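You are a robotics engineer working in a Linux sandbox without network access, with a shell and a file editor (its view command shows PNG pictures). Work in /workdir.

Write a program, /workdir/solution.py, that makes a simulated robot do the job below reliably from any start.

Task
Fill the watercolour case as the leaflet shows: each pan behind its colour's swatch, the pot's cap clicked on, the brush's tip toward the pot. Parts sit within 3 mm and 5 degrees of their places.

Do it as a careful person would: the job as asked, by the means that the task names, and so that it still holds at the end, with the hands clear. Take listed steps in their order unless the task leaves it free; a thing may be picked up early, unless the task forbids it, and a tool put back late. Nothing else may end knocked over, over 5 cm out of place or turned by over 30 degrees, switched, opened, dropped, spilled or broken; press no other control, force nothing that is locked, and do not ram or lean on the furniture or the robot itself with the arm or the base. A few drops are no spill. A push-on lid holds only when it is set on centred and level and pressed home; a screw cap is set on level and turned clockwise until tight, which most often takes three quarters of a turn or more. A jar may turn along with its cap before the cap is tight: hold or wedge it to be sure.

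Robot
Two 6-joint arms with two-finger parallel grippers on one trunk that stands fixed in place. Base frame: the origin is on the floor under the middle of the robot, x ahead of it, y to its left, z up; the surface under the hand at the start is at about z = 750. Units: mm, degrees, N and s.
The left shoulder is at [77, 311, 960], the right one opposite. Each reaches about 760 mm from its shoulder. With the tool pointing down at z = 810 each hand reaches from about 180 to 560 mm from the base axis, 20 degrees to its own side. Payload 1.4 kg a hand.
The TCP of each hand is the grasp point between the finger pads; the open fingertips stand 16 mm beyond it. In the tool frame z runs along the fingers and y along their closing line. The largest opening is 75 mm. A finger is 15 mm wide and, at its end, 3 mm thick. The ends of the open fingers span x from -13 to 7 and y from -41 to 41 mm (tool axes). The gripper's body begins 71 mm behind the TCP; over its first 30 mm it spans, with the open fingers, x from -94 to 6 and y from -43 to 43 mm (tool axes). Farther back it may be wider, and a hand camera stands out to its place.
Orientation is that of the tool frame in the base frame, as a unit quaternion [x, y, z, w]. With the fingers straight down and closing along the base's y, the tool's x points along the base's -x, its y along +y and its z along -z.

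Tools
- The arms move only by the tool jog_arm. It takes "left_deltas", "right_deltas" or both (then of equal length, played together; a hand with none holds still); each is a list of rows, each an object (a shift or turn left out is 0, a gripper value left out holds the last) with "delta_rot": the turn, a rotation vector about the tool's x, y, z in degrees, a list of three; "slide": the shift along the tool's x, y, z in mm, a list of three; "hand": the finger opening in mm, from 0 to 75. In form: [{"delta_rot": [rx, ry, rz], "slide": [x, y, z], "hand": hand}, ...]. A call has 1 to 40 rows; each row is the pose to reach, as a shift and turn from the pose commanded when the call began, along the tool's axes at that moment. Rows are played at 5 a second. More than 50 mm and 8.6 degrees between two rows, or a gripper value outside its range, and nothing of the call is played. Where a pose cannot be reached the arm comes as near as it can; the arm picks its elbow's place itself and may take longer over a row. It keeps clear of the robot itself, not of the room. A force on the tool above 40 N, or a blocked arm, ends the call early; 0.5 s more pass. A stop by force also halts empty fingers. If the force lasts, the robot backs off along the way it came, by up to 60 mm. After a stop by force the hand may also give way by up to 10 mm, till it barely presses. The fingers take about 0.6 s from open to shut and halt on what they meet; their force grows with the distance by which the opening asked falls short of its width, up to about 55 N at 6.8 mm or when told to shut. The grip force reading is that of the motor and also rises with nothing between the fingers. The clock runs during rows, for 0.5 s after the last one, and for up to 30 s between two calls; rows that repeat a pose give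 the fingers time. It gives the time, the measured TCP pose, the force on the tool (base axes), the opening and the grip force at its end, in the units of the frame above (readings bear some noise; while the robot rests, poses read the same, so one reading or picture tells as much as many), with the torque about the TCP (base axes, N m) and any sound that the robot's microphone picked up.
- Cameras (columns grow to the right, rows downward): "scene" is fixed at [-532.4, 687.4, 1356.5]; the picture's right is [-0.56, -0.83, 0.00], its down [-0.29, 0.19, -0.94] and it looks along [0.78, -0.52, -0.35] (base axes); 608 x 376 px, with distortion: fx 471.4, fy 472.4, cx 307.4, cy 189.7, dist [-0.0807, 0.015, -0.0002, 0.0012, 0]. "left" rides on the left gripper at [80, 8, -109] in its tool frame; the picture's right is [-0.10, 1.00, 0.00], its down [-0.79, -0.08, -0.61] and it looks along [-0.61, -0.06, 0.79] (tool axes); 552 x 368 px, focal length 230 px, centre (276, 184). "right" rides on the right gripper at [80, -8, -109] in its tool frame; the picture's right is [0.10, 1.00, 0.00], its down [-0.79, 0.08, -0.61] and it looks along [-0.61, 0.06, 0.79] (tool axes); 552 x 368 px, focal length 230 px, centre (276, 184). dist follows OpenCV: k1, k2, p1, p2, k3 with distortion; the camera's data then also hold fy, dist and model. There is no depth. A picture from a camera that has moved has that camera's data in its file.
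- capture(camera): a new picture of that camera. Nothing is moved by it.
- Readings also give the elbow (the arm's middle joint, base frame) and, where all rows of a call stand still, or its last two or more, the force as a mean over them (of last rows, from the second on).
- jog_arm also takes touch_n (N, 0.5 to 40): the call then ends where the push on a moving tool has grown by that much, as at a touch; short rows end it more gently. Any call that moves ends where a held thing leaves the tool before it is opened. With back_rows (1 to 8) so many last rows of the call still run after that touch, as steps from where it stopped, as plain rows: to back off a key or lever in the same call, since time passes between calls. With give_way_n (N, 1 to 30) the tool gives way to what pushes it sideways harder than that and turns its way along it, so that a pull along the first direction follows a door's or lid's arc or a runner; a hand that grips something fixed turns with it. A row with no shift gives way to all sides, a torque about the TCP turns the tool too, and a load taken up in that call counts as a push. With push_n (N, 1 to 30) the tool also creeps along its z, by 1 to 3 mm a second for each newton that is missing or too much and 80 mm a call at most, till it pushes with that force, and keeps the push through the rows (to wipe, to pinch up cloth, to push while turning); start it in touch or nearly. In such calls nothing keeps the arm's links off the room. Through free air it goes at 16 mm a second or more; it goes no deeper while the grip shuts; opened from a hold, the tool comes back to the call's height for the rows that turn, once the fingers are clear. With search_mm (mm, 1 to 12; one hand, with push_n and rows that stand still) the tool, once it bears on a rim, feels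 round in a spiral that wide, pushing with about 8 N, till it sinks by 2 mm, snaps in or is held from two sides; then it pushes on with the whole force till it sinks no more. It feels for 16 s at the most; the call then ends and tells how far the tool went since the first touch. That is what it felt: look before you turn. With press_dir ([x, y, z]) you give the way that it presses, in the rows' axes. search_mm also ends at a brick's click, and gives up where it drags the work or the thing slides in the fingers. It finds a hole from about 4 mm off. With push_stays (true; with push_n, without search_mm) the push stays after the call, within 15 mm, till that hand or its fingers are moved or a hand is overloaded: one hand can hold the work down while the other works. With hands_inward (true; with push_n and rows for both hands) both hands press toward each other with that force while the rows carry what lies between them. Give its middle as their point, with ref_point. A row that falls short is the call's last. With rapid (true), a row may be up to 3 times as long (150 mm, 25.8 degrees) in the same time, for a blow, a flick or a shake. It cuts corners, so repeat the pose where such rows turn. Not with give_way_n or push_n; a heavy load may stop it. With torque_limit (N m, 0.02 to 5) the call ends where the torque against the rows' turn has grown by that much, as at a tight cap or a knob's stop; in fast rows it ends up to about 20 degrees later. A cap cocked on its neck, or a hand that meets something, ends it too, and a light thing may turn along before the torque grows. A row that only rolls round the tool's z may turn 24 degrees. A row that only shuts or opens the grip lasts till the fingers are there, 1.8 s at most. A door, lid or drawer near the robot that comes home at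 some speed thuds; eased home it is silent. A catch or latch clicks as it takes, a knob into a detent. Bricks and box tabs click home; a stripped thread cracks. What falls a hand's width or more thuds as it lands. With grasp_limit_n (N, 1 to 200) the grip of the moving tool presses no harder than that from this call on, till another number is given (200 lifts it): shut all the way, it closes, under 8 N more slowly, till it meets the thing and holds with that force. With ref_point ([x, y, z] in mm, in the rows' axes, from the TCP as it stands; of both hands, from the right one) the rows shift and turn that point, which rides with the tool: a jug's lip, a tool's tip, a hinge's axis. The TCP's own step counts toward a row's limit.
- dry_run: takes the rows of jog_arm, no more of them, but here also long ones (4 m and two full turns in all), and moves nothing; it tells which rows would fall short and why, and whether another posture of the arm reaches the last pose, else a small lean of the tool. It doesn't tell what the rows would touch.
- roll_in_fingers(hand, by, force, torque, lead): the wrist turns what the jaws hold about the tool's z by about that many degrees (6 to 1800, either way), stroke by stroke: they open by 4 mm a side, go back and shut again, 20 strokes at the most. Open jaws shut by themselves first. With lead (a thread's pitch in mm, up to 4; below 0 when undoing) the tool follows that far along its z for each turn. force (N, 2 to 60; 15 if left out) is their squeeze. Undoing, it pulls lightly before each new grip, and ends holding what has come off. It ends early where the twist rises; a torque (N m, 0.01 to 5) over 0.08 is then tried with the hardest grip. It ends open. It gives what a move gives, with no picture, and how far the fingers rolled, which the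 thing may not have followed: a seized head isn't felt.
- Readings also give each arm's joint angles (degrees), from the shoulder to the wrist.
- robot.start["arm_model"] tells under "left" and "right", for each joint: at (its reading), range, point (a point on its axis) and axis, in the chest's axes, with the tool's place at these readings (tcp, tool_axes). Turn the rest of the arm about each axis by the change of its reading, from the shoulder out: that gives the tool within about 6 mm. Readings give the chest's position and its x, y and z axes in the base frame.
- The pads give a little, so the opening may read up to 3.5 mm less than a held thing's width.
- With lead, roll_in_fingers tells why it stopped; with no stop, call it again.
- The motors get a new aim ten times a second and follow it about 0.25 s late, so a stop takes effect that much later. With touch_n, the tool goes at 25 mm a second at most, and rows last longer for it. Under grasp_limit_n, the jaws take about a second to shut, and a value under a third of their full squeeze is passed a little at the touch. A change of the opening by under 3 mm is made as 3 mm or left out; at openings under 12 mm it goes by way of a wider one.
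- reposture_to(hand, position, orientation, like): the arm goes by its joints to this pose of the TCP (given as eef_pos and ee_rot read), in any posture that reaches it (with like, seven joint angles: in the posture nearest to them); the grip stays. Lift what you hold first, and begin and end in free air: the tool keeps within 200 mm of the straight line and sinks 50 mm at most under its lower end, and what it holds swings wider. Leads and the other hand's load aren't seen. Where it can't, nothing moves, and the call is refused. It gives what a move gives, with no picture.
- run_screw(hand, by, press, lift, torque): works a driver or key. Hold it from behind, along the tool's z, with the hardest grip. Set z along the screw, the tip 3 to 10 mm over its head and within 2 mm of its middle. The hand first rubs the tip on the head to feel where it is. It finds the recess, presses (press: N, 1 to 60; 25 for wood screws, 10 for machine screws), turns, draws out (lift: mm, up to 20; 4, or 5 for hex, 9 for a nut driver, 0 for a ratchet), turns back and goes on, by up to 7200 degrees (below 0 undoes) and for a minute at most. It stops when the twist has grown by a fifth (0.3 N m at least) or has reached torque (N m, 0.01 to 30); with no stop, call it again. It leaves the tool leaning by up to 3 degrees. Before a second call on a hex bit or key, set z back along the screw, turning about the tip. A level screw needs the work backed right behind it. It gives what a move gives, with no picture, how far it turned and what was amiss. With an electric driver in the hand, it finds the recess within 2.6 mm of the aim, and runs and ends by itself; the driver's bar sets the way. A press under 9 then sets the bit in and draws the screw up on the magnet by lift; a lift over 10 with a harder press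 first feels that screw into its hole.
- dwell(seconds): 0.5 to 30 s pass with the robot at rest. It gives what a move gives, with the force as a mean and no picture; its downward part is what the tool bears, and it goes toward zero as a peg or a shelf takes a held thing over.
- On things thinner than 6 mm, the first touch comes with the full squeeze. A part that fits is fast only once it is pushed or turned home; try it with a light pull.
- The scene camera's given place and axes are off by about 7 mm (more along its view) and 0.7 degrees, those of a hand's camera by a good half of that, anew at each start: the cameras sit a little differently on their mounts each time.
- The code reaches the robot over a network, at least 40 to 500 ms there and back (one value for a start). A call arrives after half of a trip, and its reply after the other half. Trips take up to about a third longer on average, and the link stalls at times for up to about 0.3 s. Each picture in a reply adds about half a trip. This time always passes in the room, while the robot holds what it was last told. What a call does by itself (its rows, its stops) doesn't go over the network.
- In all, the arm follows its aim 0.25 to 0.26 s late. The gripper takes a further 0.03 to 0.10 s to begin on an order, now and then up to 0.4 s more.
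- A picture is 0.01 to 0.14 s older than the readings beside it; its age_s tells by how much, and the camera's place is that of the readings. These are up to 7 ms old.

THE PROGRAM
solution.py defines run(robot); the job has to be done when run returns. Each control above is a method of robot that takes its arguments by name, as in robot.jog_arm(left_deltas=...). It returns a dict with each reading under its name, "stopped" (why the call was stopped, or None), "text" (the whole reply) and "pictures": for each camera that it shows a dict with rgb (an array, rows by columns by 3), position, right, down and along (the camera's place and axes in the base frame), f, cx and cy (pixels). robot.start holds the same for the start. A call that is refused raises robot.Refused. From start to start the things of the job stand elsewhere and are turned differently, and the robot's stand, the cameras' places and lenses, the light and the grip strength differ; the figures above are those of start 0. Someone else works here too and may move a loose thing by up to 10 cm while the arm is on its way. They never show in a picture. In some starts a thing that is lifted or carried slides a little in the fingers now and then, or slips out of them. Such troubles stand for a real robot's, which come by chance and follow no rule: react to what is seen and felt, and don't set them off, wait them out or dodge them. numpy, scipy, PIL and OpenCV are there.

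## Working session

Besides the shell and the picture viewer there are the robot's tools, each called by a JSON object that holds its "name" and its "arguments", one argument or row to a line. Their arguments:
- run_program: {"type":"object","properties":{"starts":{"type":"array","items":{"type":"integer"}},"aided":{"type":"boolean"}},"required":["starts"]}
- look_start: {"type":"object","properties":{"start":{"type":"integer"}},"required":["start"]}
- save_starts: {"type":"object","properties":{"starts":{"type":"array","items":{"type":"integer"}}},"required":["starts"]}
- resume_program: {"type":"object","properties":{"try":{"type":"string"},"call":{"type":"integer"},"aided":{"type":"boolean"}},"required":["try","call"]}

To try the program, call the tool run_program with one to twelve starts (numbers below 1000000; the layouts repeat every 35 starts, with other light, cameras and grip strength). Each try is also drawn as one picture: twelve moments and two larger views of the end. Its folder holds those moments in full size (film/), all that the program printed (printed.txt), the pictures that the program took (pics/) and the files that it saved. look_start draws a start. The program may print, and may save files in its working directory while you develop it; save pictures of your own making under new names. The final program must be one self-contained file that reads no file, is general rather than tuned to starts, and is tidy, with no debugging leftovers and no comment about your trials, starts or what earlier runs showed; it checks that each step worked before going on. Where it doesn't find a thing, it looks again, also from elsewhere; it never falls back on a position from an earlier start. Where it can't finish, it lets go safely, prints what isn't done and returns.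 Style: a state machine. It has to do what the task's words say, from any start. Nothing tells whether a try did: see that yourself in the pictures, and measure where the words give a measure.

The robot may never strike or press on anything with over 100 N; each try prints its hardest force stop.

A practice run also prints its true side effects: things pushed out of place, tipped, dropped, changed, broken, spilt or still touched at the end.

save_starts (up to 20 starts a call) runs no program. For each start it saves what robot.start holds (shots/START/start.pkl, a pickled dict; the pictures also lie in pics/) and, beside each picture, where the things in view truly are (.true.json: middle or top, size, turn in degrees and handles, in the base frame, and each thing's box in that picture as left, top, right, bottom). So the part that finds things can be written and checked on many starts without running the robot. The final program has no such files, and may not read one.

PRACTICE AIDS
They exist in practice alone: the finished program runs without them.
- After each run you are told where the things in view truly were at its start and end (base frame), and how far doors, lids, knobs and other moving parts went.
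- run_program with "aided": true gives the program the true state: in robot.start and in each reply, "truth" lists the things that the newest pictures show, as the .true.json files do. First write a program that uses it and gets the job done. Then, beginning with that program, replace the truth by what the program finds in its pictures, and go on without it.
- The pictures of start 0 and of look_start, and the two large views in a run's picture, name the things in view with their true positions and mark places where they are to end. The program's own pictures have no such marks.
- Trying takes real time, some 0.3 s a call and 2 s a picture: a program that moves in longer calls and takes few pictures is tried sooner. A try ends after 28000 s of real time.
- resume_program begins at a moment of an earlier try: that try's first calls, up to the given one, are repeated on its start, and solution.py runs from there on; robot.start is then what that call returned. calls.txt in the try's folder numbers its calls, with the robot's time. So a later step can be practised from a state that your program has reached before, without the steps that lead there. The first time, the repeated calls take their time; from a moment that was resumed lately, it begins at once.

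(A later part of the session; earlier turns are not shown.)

{"name": "run_program", "arguments": {
  "starts": [490,491,492,493,494,495,496,497,498,499,500,501],
  "aided": false
}}

```text
start 490: the program ran to its end; ended at 860 s after 498 calls; force stops 0; side effects: none; picture: runs/039_start490/film.png
truly, at the start (base frame, mm): yellow paint pan middle [520.0, -245.0, 769.0], turned -93.0 degrees; beige paint pan middle [440.0, 212.0, 769.0], turned -89.0 degrees; orange paint pan middle [440.0, -379.0, 769.0], turned -87.0 degrees; red paint pan middle [507.0, 270.0, 769.0], turned 134.0 degrees; pink paint pan middle [422.0, 150.0, 769.0], turned 41.0 degrees; purple paint pan middle [520.0, -312.0, 769.0], turned -82.0 degrees; blue paint pan middle [520.0, 212.0, 769.0], turned -94.0 degrees; teal paint pan middle [520.0, -379.0, 769.0], turned -92.0 degrees; green paint pan middle [440.0, -245.0, 769.0], turned -88.0 degrees; brown paint pan middle [520.0, 145.0, 769.0], turned -84.0 degrees; grey paint pan middle [440.0, -312.0, 769.0], turned -98.0 degrees; black paint pan middle [440.0, 279.0, 769.0], turned -99.0 degrees; water pot middle [610.0, -265.0, 782.0], turned -90.0 degrees; mop brush middle [620.0, 207.0, 778.0], turned 54.0 degrees; pot cap middle [610.0, -350.0, 767.0], turned -90.0 degrees; blue t-shirt middle [392.0, 741.0, 760.0], its own corners (two of the hem, then the upper outer ends) [[192.0, 892.0, 752.0], [215.0, 580.0, 752.0], [505.0, 529.0, 754.0], [489.0, 914.0, 751.0]], the middle of its top edge [500.0, 741.0, 752.0], 56% lying open
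truly, at the end (base frame, mm): yellow paint pan middle [544.0, 63.0, 777.0], turned -90.0 degrees; beige paint pan middle [544.0, 31.0, 777.0], turned -90.0 degrees; orange paint pan middle [544.0, -1.0, 777.0], turned -90.0 degrees; red paint pan middle [544.0, -33.0, 777.0], turned 90.0 degrees; pink paint pan middle [544.0, -65.0, 777.0], turned 90.0 degrees; purple paint pan middle [544.0, -97.0, 777.0], turned -90.0 degrees; blue paint pan middle [474.0, 63.0, 777.0], turned -90.0 degrees; teal paint pan middle [474.0, 31.0, 777.0], turned -90.0 degrees; green paint pan middle [474.0, -1.0, 777.0], turned -90.0 degrees; brown paint pan middle [474.0, -33.0, 777.0], turned -90.0 degrees; grey paint pan middle [474.0, -65.0, 777.0], turned -90.0 degrees; black paint pan middle [474.0, -97.0, 777.0], turned -90.0 degrees; water pot middle [546.0, -151.0, 790.0], turned -97.0 degrees; mop brush middle [590.0, -59.0, 786.0], turned 0.0 degrees; pot cap middle [546.0, -151.0, 811.0], turned -87.0 degrees; blue t-shirt middle [392.0, 741.0, 760.0], its own corners (two of the hem, then the upper outer ends) [[192.0, 892.0, 752.0], [215.0, 580.0, 752.0], [505.0, 529.0, 754.0], [489.0, 914.0, 751.0]], the middle of its top edge [500.0, 741.0, 752.0], 56% lying open
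put: the part does not go in
pick: the part is not where it was
The case is filled.

start 491: the program ran to its end; ended at 943 s after 526 calls; force stops 0; side effects: none; picture: runs/039_start491/film.png
truly, at the start (base frame, mm): yellow paint pan middle [570.0, -195.0, 769.0], turned -93.0 degrees; beige paint pan middle [490.0, 262.0, 769.0], turned -89.0 degrees; orange paint pan middle [493.0, -348.0, 769.0], turned 13.0 degrees; red paint pan middle [570.0, 329.0, 769.0], turned -83.0 degrees; pink paint pan middle [490.0, 195.0, 769.0], turned -100.0 degrees; purple paint pan middle [570.0, -262.0, 769.0], turned -82.0 degrees; blue paint pan middle [570.0, 262.0, 769.0], turned -94.0 degrees; teal paint pan middle [570.0, -329.0, 769.0], turned -92.0 degrees; green paint pan middle [490.0, -195.0, 769.0], turned -88.0 degrees; brown paint pan middle [570.0, 195.0, 769.0], turned -84.0 degrees; grey paint pan middle [490.0, -262.0, 769.0], turned -98.0 degrees; black paint pan middle [490.0, 329.0, 769.0], turned -99.0 degrees; water pot middle [660.0, -215.0, 782.0], turned -90.0 degrees; mop brush middle [670.0, 257.0, 778.0], turned 54.0 degrees; pot cap middle [660.0, -300.0, 767.0], turned -90.0 degrees; blue t-shirt middle [442.0, 791.0, 760.0], its own corners (two of the hem, then the upper outer ends) [[242.0, 942.0, 752.0], [265.0, 630.0, 752.0], [555.0, 579.0, 754.0], [539.0, 964.0, 751.0]], the middle of its top edge [550.0, 791.0, 752.0], 56% lying open
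truly, at the end (base frame, mm): yellow paint pan middle [595.0, 113.0, 777.0], turned -90.0 degrees; beige paint pan middle [595.0, 81.0, 777.0], turned -90.0 degrees; orange paint pan middle [595.0, 49.0, 777.0], turned -90.0 degrees; red paint pan middle [594.0, 17.0, 777.0], turned -90.0 degrees; pink paint pan middle [594.0, -15.0, 777.0], turned -90.0 degrees; purple paint pan middle [594.0, -47.0, 777.0], turned -90.0 degrees; blue paint pan middle [524.0, 113.0, 777.0], turned -90.0 degrees; teal paint pan middle [524.0, 81.0, 777.0], turned -90.0 degrees; green paint pan middle [525.0, 49.0, 777.0], turned -90.0 degrees; brown paint pan middle [525.0, 17.0, 777.0], turned -90.0 degrees; grey paint pan middle [524.0, -15.0, 777.0], turned -90.0 degrees; black paint pan middle [524.0, -47.0, 777.0], turned -90.0 degrees; water pot middle [596.0, -101.0, 790.0], turned -95.0 degrees; mop brush middle [640.0, -8.0, 786.0], turned 0.0 degrees; pot cap middle [596.0, -101.0, 811.0], turned -116.0 degrees
The case is filled.

start 492: the program ran to its end; ended at 664 s after 446 calls; force stops 0; side effects: none; picture: runs/039_start492/film.png
truly, at the start (base frame, mm): yellow paint pan middle [520.0, -345.0, 769.0], turned -93.0 degrees; beige paint pan middle [440.0, 112.0, 769.0], turned -89.0 degrees; orange paint pan middle [440.0, -479.0, 769.0], turned -87.0 degrees; red paint pan middle [505.0, 169.0, 769.0], turned 160.0 degrees; pink paint pan middle [440.0, 45.0, 769.0], turned -100.0 degrees; purple paint pan middle [520.0, -412.0, 769.0], turned -82.0 degrees; blue paint pan middle [520.0, 112.0, 769.0], turned -94.0 degrees; teal paint pan middle [520.0, -479.0, 769.0], turned -92.0 degrees; green paint pan middle [428.0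, -332.0, 769.0], turned 105.0 degrees; brown paint pan middle [520.0, 45.0, 769.0], turned -84.0 degrees; grey paint pan middle [427.0, -395.0, 769.0], turned 59.0 degrees; black paint pan middle [440.0, 179.0, 769.0], turned -99.0 degrees; water pot middle [610.0, -365.0, 782.0], turned -90.0 degrees; mop brush middle [620.0, 107.0, 778.0], turned 54.0 degrees; pot cap middle [610.0, -450.0, 767.0], turned -90.0 degrees; blue t-shirt middle [392.0, 641.0, 760.0], its own corners (two of the hem, then the upper outer ends) [[192.0, 792.0, 752.0], [215.0, 480.0, 752.0], [505.0, 429.0, 754.0], [489.0, 814.0, 751.0]], the middle of its top edge [500.0, 641.0, 752.0], 56% lying open
truly, at the end (base frame, mm): yellow paint pan middle [545.0, -37.0, 777.0], turned -90.0 degrees; beige paint pan middle [544.0, -69.0, 777.0], turned -90.0 degrees; orange paint pan middle [544.0, -101.0, 777.0], turned -91.0 degrees; red paint pan middle [544.0, -133.0, 777.0], turned 90.0 degrees; pink paint pan middle [544.0, -165.0, 777.0], turned -90.0 degrees; purple paint pan middle [544.0, -197.0, 777.0], turned -90.0 degrees; blue paint pan middle [474.0, -37.0, 777.0], turned -90.0 degrees; teal paint pan middle [474.0, -69.0, 777.0], turned -90.0 degrees; green paint pan middle [474.0, -101.0, 777.0], turned 90.0 degrees; brown paint pan middle [474.0, -133.0, 777.0], turned -90.0 degrees; grey paint pan middle [474.0, -165.0, 777.0], turned 90.0 degrees; black paint pan middle [474.0, -197.0, 777.0], turned -90.0 degrees; water pot middle [546.0, -251.0, 790.0], turned -80.0 degrees; mop brush middle [590.0, -157.0, 786.0], turned 0.0 degrees; pot cap middle [546.0, -251.0, 811.0], turned -56.0 degrees; blue t-shirt middle [392.0, 641.0, 760.0], its own corners (two of the hem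, then the upper outer ends) [[192.0, 792.0, 752.0], [215.0, 480.0, 752.0], [505.0, 429.0, 754.0], [489.0, 814.0, 751.0]], the middle of its top edge [500.0, 641.0, 752.0], 56% lying open
pick: the part has gone
The case is filled.

start 493: the program ran to its end; ended at 737 s after 477 calls; force stops 0; side effects: none; picture: runs/039_start493/film.png
truly, at the start (base frame, mm): yellow paint pan middle [520.0, -245.0, 769.0], turned -93.0 degrees; beige paint pan middle [440.0, 212.0, 769.0], turned -89.0 degrees; orange paint pan middle [446.0, -398.0, 769.0], turned 61.0 degrees; red paint pan middle [520.0, 279.0, 769.0], turned -83.0 degrees; pink paint pan middle [440.0, 145.0, 769.0], turned -100.0 degrees; purple paint pan middle [520.0, -312.0, 769.0], turned -82.0 degrees; blue paint pan middle [520.0, 212.0, 769.0], turned -94.0 degrees; teal paint pan middle [504.0, -384.0, 769.0], turned -158.0 degrees; green paint pan middle [440.0, -245.0, 769.0], turned -88.0 degrees; brown paint pan middle [520.0, 145.0, 769.0], turned -84.0 degrees; grey paint pan middle [440.0, -312.0, 769.0], turned -98.0 degrees; black paint pan middle [440.0, 279.0, 769.0], turned -99.0 degrees; water pot middle [610.0, -265.0, 782.0], turned -90.0 degrees; mop brush middle [620.0, 207.0, 778.0], turned 54.0 degrees; pot cap middle [610.0, -350.0, 767.0], turned -90.0 degrees; blue t-shirt middle [392.0, 741.0, 760.0], its own corners (two of the hem, then the upper outer ends) [[192.0, 892.0, 752.0], [215.0, 580.0, 752.0], [505.0, 529.0, 754.0], [489.0, 914.0, 751.0]], the middle of its top edge [500.0, 741.0, 752.0], 56% lying open
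truly, at the end (base frame, mm): yellow paint pan middle [545.0, 63.0, 777.0], turned -90.0 degrees; beige paint pan middle [545.0, 31.0, 777.0], turned -90.0 degrees; orange paint pan middle [545.0, -1.0, 777.0], turned 90.0 degrees; red paint pan middle [544.0, -32.0, 777.0], turned -90.0 degrees; pink paint pan middle [545.0, -64.0, 777.0], turned -90.0 degrees; purple paint pan middle [544.0, -97.0, 777.0], turned -90.0 degrees; blue paint pan middle [474.0, 64.0, 777.0], turned -90.0 degrees; teal paint pan middle [475.0, 32.0, 777.0], turned -90.0 degrees; green paint pan middle [475.0, 0.0, 777.0], turned -90.0 degrees; brown paint pan middle [474.0, -32.0, 777.0], turned -90.0 degrees; grey paint pan middle [475.0, -64.0, 777.0], turned -90.0 degrees; black paint pan middle [474.0, -97.0, 777.0], turned -90.0 degrees; water pot middle [546.0, -151.0, 790.0], turned -92.0 degrees; mop brush middle [590.0, -58.0, 786.0], turned 0.0 degrees; pot cap middle [546.0, -151.0, 811.0], turned -5.0 degrees; blue t-shirt middle [392.0, 741.0, 760.0], its own corners (two of the hem, then the upper outer ends) [[192.0, 892.0, 752.0], [215.0, 580.0, 752.0], [505.0, 529.0, 754.0], [489.0, 914.0, 751.0]], the middle of its top edge [500.0, 741.0, 752.0], 56% lying open
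pick: the part is not where it was
The case is filled.

start 494: the program ran to its end; ended at 834 s after 465 calls; force stops 0; side effects: none; picture: runs/039_start494/film.png
truly, at the start (base frame, mm): yellow paint pan middle [506.0, -145.0, 769.0], turned -3.0 degrees; beige paint pan middle [440.0, 312.0, 769.0], turned -89.0 degrees; orange paint pan middle [440.0, -279.0, 769.0], turned -87.0 degrees; red paint pan middle [520.0, 379.0, 769.0], turned -83.0 degrees; pink paint pan middle [440.0, 245.0, 769.0], turned -100.0 degrees; purple paint pan middle [520.0, -212.0, 769.0], turned -82.0 degrees; blue paint pan middle [520.0, 312.0, 769.0], turned -94.0 degrees; teal paint pan middle [520.0, -279.0, 769.0], turned -92.0 degrees; green paint pan middle [453.0, -129.0, 769.0], turned 76.0 degrees; brown paint pan middle [520.0, 245.0, 769.0], turned -84.0 degrees; grey paint pan middle [440.0, -212.0, 769.0], turned -98.0 degrees; black paint pan middle [440.0, 379.0, 769.0], turned -99.0 degrees; water pot middle [610.0, -165.0, 782.0], turned -90.0 degrees; mop brush middle [620.0, 307.0, 778.0], turned 54.0 degrees; pot cap middle [610.0, -250.0, 767.0], turned -90.0 degrees; blue t-shirt middle [392.0, 841.0, 760.0], its own corners (two of the hem, then the upper outer ends) [[192.0, 992.0, 752.0], [215.0, 680.0, 752.0], [505.0, 629.0, 754.0], [489.0, 1014.0, 751.0]], the middle of its top edge [500.0, 841.0, 752.0], 56% lying open
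truly, at the end (base frame, mm): yellow paint pan middle [544.0, 163.0, 777.0], turned -90.0 degrees; beige paint pan middle [544.0, 131.0, 777.0], turned -90.0 degrees; orange paint pan middle [545.0, 99.0, 777.0], turned -90.0 degrees; red paint pan middle [545.0, 67.0, 777.0], turned -90.0 degrees; pink paint pan middle [545.0, 35.0, 777.0], turned -90.0 degrees; purple paint pan middle [544.0, 3.0, 777.0], turned -90.0 degrees; blue paint pan middle [475.0, 163.0, 777.0], turned -90.0 degrees; teal paint pan middle [474.0, 131.0, 777.0], turned -90.0 degrees; green paint pan middle [475.0, 99.0, 777.0], turned 90.0 degrees; brown paint pan middle [475.0, 67.0, 777.0], turned -90.0 degrees; grey paint pan middle [475.0, 35.0, 777.0], turned -90.0 degrees; black paint pan middle [475.0, 2.0, 777.0], turned -90.0 degrees; water pot middle [546.0, -51.0, 790.0], turned -94.0 degrees; mop brush middle [590.0, 42.0, 786.0], turned 0.0 degrees; pot cap middle [546.0, -51.0, 811.0], turned -84.0 degrees
The case is filled.

start 495: the program ran to its end; ended at 714 s after 476 calls; force stops 0; side effects: none; picture: runs/039_start495/film.png
truly, at the start (base frame, mm): yellow paint pan middle [520.0, -245.0, 769.0], turned -93.0 degrees; beige paint pan middle [440.0, 212.0, 769.0], turned -89.0 degrees; orange paint pan middle [441.0, -390.0, 769.0], turned -96.0 degrees; red paint pan middle [520.0, 279.0, 769.0], turned -83.0 degrees; pink paint pan middle [440.0, 145.0, 769.0], turned -100.0 degrees; purple paint pan middle [520.0, -312.0, 769.0], turned -82.0 degrees; blue paint pan middle [520.0, 212.0, 769.0], turned -94.0 degrees; teal paint pan middle [535.0, -379.0, 769.0], turned -75.0 degrees; green paint pan middle [440.0, -245.0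, 769.0], turned -88.0 degrees; brown paint pan middle [520.0, 145.0, 769.0], turned -84.0 degrees; grey paint pan middle [456.0, -331.0, 769.0], turned -65.0 degrees; black paint pan middle [440.0, 279.0, 769.0], turned -99.0 degrees; water pot middle [610.0, -265.0, 782.0], turned -90.0 degrees; mop brush middle [620.0, 207.0, 778.0], turned 53.0 degrees; pot cap middle [610.0, -350.0, 767.0], turned -90.0 degrees; blue t-shirt middle [392.0, 741.0, 760.0], its own corners (two of the hem, then the upper outer ends) [[192.0, 892.0, 752.0], [215.0, 580.0, 752.0], [505.0, 529.0, 754.0], [489.0, 914.0, 751.0]], the middle of its top edge [500.0, 741.0, 752.0], 56% lying open
truly, at the end (base frame, mm): yellow paint pan middle [544.0, 63.0, 777.0], turned -90.0 degrees; beige paint pan middle [544.0, 31.0, 777.0], turned -90.0 degrees; orange paint pan middle [544.0, -1.0, 777.0], turned -90.0 degrees; red paint pan middle [544.0, -33.0, 777.0], turned -90.0 degrees; pink paint pan middle [544.0, -65.0, 777.0], turned -90.0 degrees; purple paint pan middle [544.0, -98.0, 777.0], turned -90.0 degrees; blue paint pan middle [474.0, 63.0, 777.0], turned -90.0 degrees; teal paint pan middle [474.0, 31.0, 777.0], turned -90.0 degrees; green paint pan middle [474.0, -1.0, 777.0], turned -90.0 degrees; brown paint pan middle [474.0, -33.0, 777.0], turned -90.0 degrees; grey paint pan middle [474.0, -65.0, 777.0], turned -90.0 degrees; black paint pan middle [474.0, -98.0, 777.0], turned -90.0 degrees; water pot middle [546.0, -152.0, 790.0], turned -112.0 degrees; mop brush middle [590.0, -60.0, 786.0], turned 0.0 degrees; pot cap middle [546.0, -152.0, 811.0], turned -94.0 degrees; blue t-shirt middle [392.0, 741.0, 760.0], its own corners (two of the hem, then the upper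 outer ends) [[192.0, 892.0, 752.0], [215.0, 580.0, 752.0], [505.0, 529.0, 754.0], [489.0, 914.0, 751.0]], the middle of its top edge [500.0, 741.0, 752.0], 56% lying open
The case is filled.

start 496: the program ran to its end; ended at 715 s after 475 calls; force stops 0; side effects: none; picture: runs/039_start496/film.png
truly, at the start (base frame, mm): yellow paint pan middle [520.0, -195.0, 769.0], turned -93.0 degrees; beige paint pan middle [440.0, 262.0, 769.0], turned -89.0 degrees; orange paint pan middle [440.0, -329.0, 769.0], turned -87.0 degrees; red paint pan middle [520.0, 329.0, 769.0], turned -83.0 degrees; pink paint pan middle [440.0, 195.0, 769.0], turned -100.0 degrees; purple paint pan middle [520.0, -262.0, 769.0], turned -82.0 degrees; blue paint pan middle [520.0, 262.0, 769.0], turned -94.0 degrees; teal paint pan middle [536.0, -324.0, 769.0], turned 106.0 degrees; green paint pan middle [440.0, -195.0, 769.0], turned -88.0 degrees; brown paint pan middle [520.0, 195.0, 769.0], turned -84.0 degrees; grey paint pan middle [438.0, -252.0, 769.0], turned 101.0 degrees; black paint pan middle [456.0, 344.0, 769.0], turned 166.0 degrees; water pot middle [602.0, -205.0, 782.0], turned -57.0 degrees; mop brush middle [620.0, 257.0, 778.0], turned 54.0 degrees; pot cap middle [607.0, -283.0, 767.0], turned 80.0 degrees; blue t-shirt middle [392.0, 791.0, 760.0], its own corners (two of the hem, then the upper outer ends) [[192.0, 942.0, 752.0], [215.0, 630.0, 752.0], [505.0, 579.0, 754.0], [489.0, 964.0, 751.0]], the middle of its top edge [500.0, 791.0, 752.0], 56% lying open
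truly, at the end (base frame, mm): yellow paint pan middle [544.0, 113.0, 777.0], turned -90.0 degrees; beige paint pan middle [544.0, 81.0, 777.0], turned -90.0 degrees; orange paint pan middle [544.0, 49.0, 777.0], turned -90.0 degrees; red paint pan middle [544.0, 17.0, 777.0], turned -90.0 degrees; pink paint pan middle [544.0, -15.0, 777.0], turned -90.0 degrees; purple paint pan middle [544.0, -47.0, 777.0], turned -91.0 degrees; blue paint pan middle [474.0, 113.0, 777.0], turned -90.0 degrees; teal paint pan middle [475.0, 81.0, 777.0], turned 90.0 degrees; green paint pan middle [474.0, 49.0, 777.0], turned -90.0 degrees; brown paint pan middle [474.0, 17.0, 777.0], turned -90.0 degrees; grey paint pan middle [474.0, -15.0, 777.0], turned 90.0 degrees; black paint pan middle [474.0, -47.0, 777.0], turned 90.0 degrees; water pot middle [546.0, -101.0, 790.0], turned -62.0 degrees; mop brush middle [590.0, -8.0, 786.0], turned 0.0 degrees; pot cap middle [546.0, -101.0, 811.0], turned 69.0 degrees
The case is filled.

start 497: the program ran to its end; ended at 760 s after 469 calls; force stops 0; side effects: none; picture: runs/039_start497/film.png
truly, at the start (base frame, mm): yellow paint pan middle [520.0, -245.0, 769.0], turned -93.0 degrees; beige paint pan middle [440.0, 212.0, 769.0], turned -89.0 degrees; orange paint pan middle [440.0, -379.0, 769.0], turned -87.0 degrees; red paint pan middle [510.0, 286.0, 769.0], turned -51.0 degrees; pink paint pan middle [423.0, 136.0, 769.0], turned 69.0 degrees; purple paint pan middle [520.0, -312.0, 769.0], turned -82.0 degrees; blue paint pan middle [520.0, 212.0, 769.0], turned -94.0 degrees; teal paint pan middle [500.0, -396.0, 769.0], turned 92.0 degrees; green paint pan middle [440.0, -245.0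, 769.0], turned -88.0 degrees; brown paint pan middle [520.0, 145.0, 769.0], turned -84.0 degrees; grey paint pan middle [440.0, -312.0, 769.0], turned -98.0 degrees; black paint pan middle [440.0, 279.0, 769.0], turned -99.0 degrees; water pot middle [610.0, -265.0, 782.0], turned -90.0 degrees; mop brush middle [620.0, 207.0, 778.0], turned 54.0 degrees; pot cap middle [610.0, -350.0, 767.0], turned -90.0 degrees; blue t-shirt middle [392.0, 741.0, 760.0], its own corners (two of the hem, then the upper outer ends) [[192.0, 892.0, 752.0], [215.0, 580.0, 752.0], [505.0, 529.0, 754.0], [489.0, 914.0, 751.0]], the middle of its top edge [500.0, 741.0, 752.0], 56% lying open
truly, at the end (base frame, mm): yellow paint pan middle [545.0, 63.0, 777.0], turned -90.0 degrees; beige paint pan middle [545.0, 31.0, 777.0], turned -90.0 degrees; orange paint pan middle [544.0, -1.0, 777.0], turned -90.0 degrees; red paint pan middle [544.0, -33.0, 777.0], turned -90.0 degrees; pink paint pan middle [545.0, -65.0, 777.0], turned 90.0 degrees; purple paint pan middle [544.0, -98.0, 777.0], turned -90.0 degrees; blue paint pan middle [475.0, 63.0, 777.0], turned -90.0 degrees; teal paint pan middle [475.0, 31.0, 777.0], turned 90.0 degrees; green paint pan middle [475.0, -1.0, 777.0], turned -90.0 degrees; brown paint pan middle [475.0, -33.0, 777.0], turned -90.0 degrees; grey paint pan middle [475.0, -65.0, 777.0], turned -90.0 degrees; black paint pan middle [475.0, -98.0, 777.0], turned -90.0 degrees; water pot middle [546.0, -152.0, 790.0], turned -102.0 degrees; mop brush middle [590.0, -59.0, 786.0], turned 0.0 degrees; pot cap middle [546.0, -152.0, 811.0], turned -55.0 degrees; blue t-shirt middle [392.0, 741.0, 760.0], its own corners (two of the hem, then the upper outer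 ends) [[192.0, 892.0, 752.0], [215.0, 580.0, 752.0], [505.0, 529.0, 754.0], [489.0, 914.0, 751.0]], the middle of its top edge [500.0, 741.0, 752.0], 56% lying open
The case is filled.

start 498: the program ran to its end; ended at 752 s after 491 calls; force stops 0; side effects: none; picture: runs/039_start498/film.png
truly, at the start (base frame, mm): yellow paint pan middle [520.0, -195.0, 769.0], turned -93.0 degrees; beige paint pan middle [450.0, 246.0, 769.0], turned -163.0 degrees; orange paint pan middle [440.0, -329.0, 769.0], turned -87.0 degrees; red paint pan middle [520.0, 329.0, 769.0], turned -83.0 degrees; pink paint pan middle [432.0, 185.0, 769.0], turned 75.0 degrees; purple paint pan middle [504.0, -269.0, 769.0], turned -37.0 degrees; blue paint pan middle [520.0, 262.0, 769.0], turned -94.0 degrees; teal paint pan middle [520.0, -329.0, 769.0], turned -92.0 degrees; green paint pan middle [440.0, -195.0, 769.0], turned -88.0 degrees; brown paint pan middle [503.0, 191.0, 769.0], turned 179.0 degrees; grey paint pan middle [440.0, -262.0, 769.0], turned -98.0 degrees; black paint pan middle [440.0, 329.0, 769.0], turned -99.0 degrees; water pot middle [610.0, -215.0, 782.0], turned -90.0 degrees; mop brush middle [620.0, 257.0, 778.0], turned 54.0 degrees; pot cap middle [610.0, -300.0, 767.0], turned -90.0 degrees; blue t-shirt middle [392.0, 791.0, 760.0], its own corners (two of the hem, then the upper outer ends) [[192.0, 942.0, 752.0], [215.0, 630.0, 752.0], [505.0, 579.0, 754.0], [489.0, 964.0, 751.0]], the middle of its top edge [500.0, 791.0, 752.0], 56% lying open
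truly, at the end (base frame, mm): yellow paint pan middle [545.0, 113.0, 777.0], turned -90.0 degrees; beige paint pan middle [545.0, 81.0, 777.0], turned -90.0 degrees; orange paint pan middle [545.0, 49.0, 777.0], turned -90.0 degrees; red paint pan middle [545.0, 17.0, 777.0], turned -90.0 degrees; pink paint pan middle [545.0, -15.0, 777.0], turned 90.0 degrees; purple paint pan middle [544.0, -48.0, 777.0], turned -90.0 degrees; blue paint pan middle [475.0, 113.0, 777.0], turned -90.0 degrees; teal paint pan middle [475.0, 81.0, 777.0], turned -90.0 degrees; green paint pan middle [475.0, 49.0, 777.0], turned -90.0 degrees; brown paint pan middle [475.0, 17.0, 777.0], turned 90.0 degrees; grey paint pan middle [475.0, -15.0, 777.0], turned -90.0 degrees; black paint pan middle [474.0, -48.0, 777.0], turned -90.0 degrees; water pot middle [546.0, -102.0, 790.0], turned -96.0 degrees; mop brush middle [590.0, -9.0, 786.0], turned 0.0 degrees; pot cap middle [546.0, -102.0, 811.0], turned -108.0 degrees; blue t-shirt middle [392.0, 791.0, 760.0], its own corners (two of the hem, then the upper outer ends) [[192.0, 942.0, 752.0], [215.0, 630.0, 752.0], [505.0, 579.0, 754.0], [489.0, 964.0, 751.0]], the middle of its top edge [500.0, 791.0, 752.0], 56% lying open
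pick: the part is not where it was
pick: stopped in row 7 (left hand): the held thing left the tool; the commanded pose is now the measured one
The case is filled.

start 499: the program ran to its end; ended at 724 s after 506 calls; force stops 0; side effects: none; picture: runs/039_start499/film.png
truly, at the start (base frame, mm): yellow paint pan middle [520.0, -195.0, 769.0], turned -93.0 degrees; beige paint pan middle [440.0, 262.0, 769.0], turned -89.0 degrees; orange paint pan middle [440.0, -329.0, 769.0], turned -87.0 degrees; red paint pan middle [520.0, 329.0, 769.0], turned -83.0 degrees; pink paint pan middle [440.0, 195.0, 769.0], turned -100.0 degrees; purple paint pan middle [520.0, -262.0, 769.0], turned -82.0 degrees; blue paint pan middle [520.0, 262.0, 769.0], turned -94.0 degrees; teal paint pan middle [520.0, -329.0, 769.0], turned -92.0 degrees; green paint pan middle [440.0, -195.0, 769.0], turned -88.0 degrees; brown paint pan middle [500.0, 211.0, 769.0], turned 93.0 degrees; grey paint pan middle [421.0, -247.0, 769.0], turned -65.0 degrees; black paint pan middle [440.0, 349.0, 769.0], turned 156.0 degrees; water pot middle [610.0, -215.0, 782.0], turned -90.0 degrees; mop brush middle [620.0, 257.0, 778.0], turned 54.0 degrees; pot cap middle [610.0, -300.0, 767.0], turned -90.0 degrees; blue t-shirt middle [392.0, 791.0, 760.0], its own corners (two of the hem, then the upper outer ends) [[192.0, 942.0, 752.0], [215.0, 630.0, 752.0], [505.0, 579.0, 754.0], [489.0, 964.0, 751.0]], the middle of its top edge [500.0, 791.0, 752.0], 56% lying open
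truly, at the end (base frame, mm): yellow paint pan middle [545.0, 113.0, 777.0], turned -90.0 degrees; beige paint pan middle [544.0, 81.0, 777.0], turned -90.0 degrees; orange paint pan middle [545.0, 49.0, 777.0], turned -90.0 degrees; red paint pan middle [545.0, 17.0, 777.0], turned -90.0 degrees; pink paint pan middle [544.0, -15.0, 777.0], turned -90.0 degrees; purple paint pan middle [544.0, -48.0, 777.0], turned -90.0 degrees; blue paint pan middle [475.0, 113.0, 777.0], turned -90.0 degrees; teal paint pan middle [475.0, 81.0, 777.0], turned -90.0 degrees; green paint pan middle [475.0, 49.0, 777.0], turned -90.0 degrees; brown paint pan middle [475.0, 17.0, 777.0], turned 90.0 degrees; grey paint pan middle [475.0, -15.0, 777.0], turned -90.0 degrees; black paint pan middle [474.0, -48.0, 777.0], turned 90.0 degrees; water pot middle [546.0, -102.0, 790.0], turned -100.0 degrees; mop brush middle [590.0, -9.0, 786.0], turned 0.0 degrees; pot cap middle [546.0, -102.0, 811.0], turned -71.0 degrees
The case is filled.

start 500: the program ran to its end; ended at 672 s after 478 calls; force stops 0; side effects: none; picture: runs/039_start500/film.png
truly, at the start (base frame, mm): yellow paint pan middle [520.0, -195.0, 769.0], turned -93.0 degrees; beige paint pan middle [440.0, 262.0, 769.0], turned -89.0 degrees; orange paint pan middle [440.0, -329.0, 769.0], turned -87.0 degrees; red paint pan middle [520.0, 329.0, 769.0], turned -83.0 degrees; pink paint pan middle [440.0, 195.0, 769.0], turned -100.0 degrees; purple paint pan middle [536.0, -243.0, 769.0], turned -177.0 degrees; blue paint pan middle [520.0, 262.0, 769.0], turned -94.0 degrees; teal paint pan middle [539.0, -324.0, 769.0], turned -91.0 degrees; green paint pan middle [440.0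, -195.0, 769.0], turned -88.0 degrees; brown paint pan middle [520.0, 195.0, 769.0], turned -84.0 degrees; grey paint pan middle [440.0, -262.0, 769.0], turned -98.0 degrees; black paint pan middle [440.0, 329.0, 769.0], turned -99.0 degrees; water pot middle [610.0, -215.0, 782.0], turned -90.0 degrees; mop brush middle [620.0, 257.0, 778.0], turned 54.0 degrees; pot cap middle [610.0, -300.0, 767.0], turned -90.0 degrees; watercolour case middle [520.0, 0.0, 775.0], turned -90.0 degrees
truly, at the end (base frame, mm): yellow paint pan middle [544.0, 113.0, 777.0], turned -90.0 degrees; beige paint pan middle [544.0, 81.0, 777.0], turned -90.0 degrees; orange paint pan middle [544.0, 49.0, 777.0], turned -90.0 degrees; red paint pan middle [544.0, 17.0, 777.0], turned -90.0 degrees; pink paint pan middle [544.0, -15.0, 777.0], turned -90.0 degrees; purple paint pan middle [544.0, -47.0, 777.0], turned 90.0 degrees; blue paint pan middle [474.0, 113.0, 777.0], turned -90.0 degrees; teal paint pan middle [474.0, 81.0, 777.0], turned -90.0 degrees; green paint pan middle [474.0, 49.0, 777.0], turned -90.0 degrees; brown paint pan middle [474.0, 17.0, 777.0], turned -90.0 degrees; grey paint pan middle [474.0, -15.0, 777.0], turned -90.0 degrees; black paint pan middle [474.0, -47.0, 777.0], turned -90.0 degrees; water pot middle [546.0, -101.0, 790.0], turned -101.0 degrees; mop brush middle [590.0, -9.0, 786.0], turned 0.0 degrees; pot cap middle [546.0, -101.0, 811.0], turned -68.0 degrees
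The case is filled.

start 501: the program ran to its end; ended at 815 s after 487 calls; force stops 0; side effects: none; picture: runs/039_start501/film.png
truly, at the start (base frame, mm): yellow paint pan middle [520.0, -245.0, 769.0], turned -93.0 degrees; beige paint pan middle [452.0, 222.0, 769.0], turned 178.0 degrees; orange paint pan middle [440.0, -379.0, 769.0], turned -87.0 degrees; red paint pan middle [520.0, 279.0, 769.0], turned -83.0 degrees; pink paint pan middle [440.0, 145.0, 769.0], turned -100.0 degrees; purple paint pan middle [539.0, -330.0, 769.0], turned -179.0 degrees; blue paint pan middle [520.0, 212.0, 769.0], turned -94.0 degrees; teal paint pan middle [520.0, -379.0, 769.0], turned -92.0 degrees; green paint pan middle [440.0, -245.0, 769.0], turned -88.0 degrees; brown paint pan middle [520.0, 145.0, 769.0], turned -84.0 degrees; grey paint pan middle [440.0, -312.0, 769.0], turned -98.0 degrees; black paint pan middle [440.0, 279.0, 769.0], turned -99.0 degrees; water pot middle [610.0, -265.0, 782.0], turned -90.0 degrees; mop brush middle [620.0, 207.0, 778.0], turned 54.0 degrees; pot cap middle [610.0, -350.0, 767.0], turned -90.0 degrees; blue t-shirt middle [392.0, 741.0, 760.0], its own corners (two of the hem, then the upper outer ends) [[192.0, 892.0, 752.0], [215.0, 580.0, 752.0], [505.0, 529.0, 754.0], [489.0, 914.0, 751.0]], the middle of its top edge [500.0, 741.0, 752.0], 56% lying open
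truly, at the end (base frame, mm): yellow paint pan middle [545.0, 63.0, 777.0], turned -90.0 degrees; beige paint pan middle [545.0, 31.0, 777.0], turned -90.0 degrees; orange paint pan middle [544.0, -1.0, 777.0], turned -90.0 degrees; red paint pan middle [544.0, -33.0, 777.0], turned -90.0 degrees; pink paint pan middle [544.0, -65.0, 777.0], turned -90.0 degrees; purple paint pan middle [544.0, -98.0, 777.0], turned 90.0 degrees; blue paint pan middle [474.0, 63.0, 777.0], turned -90.0 degrees; teal paint pan middle [475.0, 31.0, 777.0], turned -90.0 degrees; green paint pan middle [474.0, -1.0, 777.0], turned -90.0 degrees; brown paint pan middle [474.0, -33.0, 777.0], turned -90.0 degrees; grey paint pan middle [474.0, -65.0, 777.0], turned -90.0 degrees; black paint pan middle [474.0, -98.0, 777.0], turned -90.0 degrees; water pot middle [546.0, -151.0, 790.0], turned -86.0 degrees; mop brush middle [590.0, -59.0, 786.0], turned 0.0 degrees; pot cap middle [546.0, -151.0, 811.0], turned -68.0 degrees; sliding lid middle [337.0, -307.0, 586.0], turned -90.0 degrees
pick: stopped in row 6 (left hand): the held thing left the tool; the commanded pose is now the measured one
pick: stopped in row 5 (right hand): the held thing left the tool; the commanded pose is now the measured one
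put: stopped in row 7 (right hand): the held thing left the tool; the commanded pose is now the measured one
pick: the part is not where it was
The case is filled.
```

```bash
cd /workdir; cat tmp/last.py; OMP_NUM_THREADS=1 python tmp/last.py 039
```

```text
# last.py RUNPREFIX [starts]: the last picture of each try
import sys,glob,pickle,cv2,numpy as np
ims=[]
for d in sorted(glob.glob('/workdir/runs/'+sys.argv[1]+'*')):
    if sys.argv[2:] and d.split('start')[1] not in sys.argv[2:]: continue
    f=sorted(glob.glob(d+'/pics/*.png'),key=lambda p:int(p.split('/')[-1].split('_')[0]))[-1]
    im=cv2.imread(f)[0:330,30:520].copy(); cv2.putText(im,d.split('_')[-1],(5,20),0,0.6,(0,0,255),2); ims.append(im)
while len(ims)%3: ims.append(ims[0]*0)
cv2.imwrite('/workdir/tmp/a.png',np.vstack([np.hstack(ims[i:i+3]) for i in range(0,len(ims),3)]))
```

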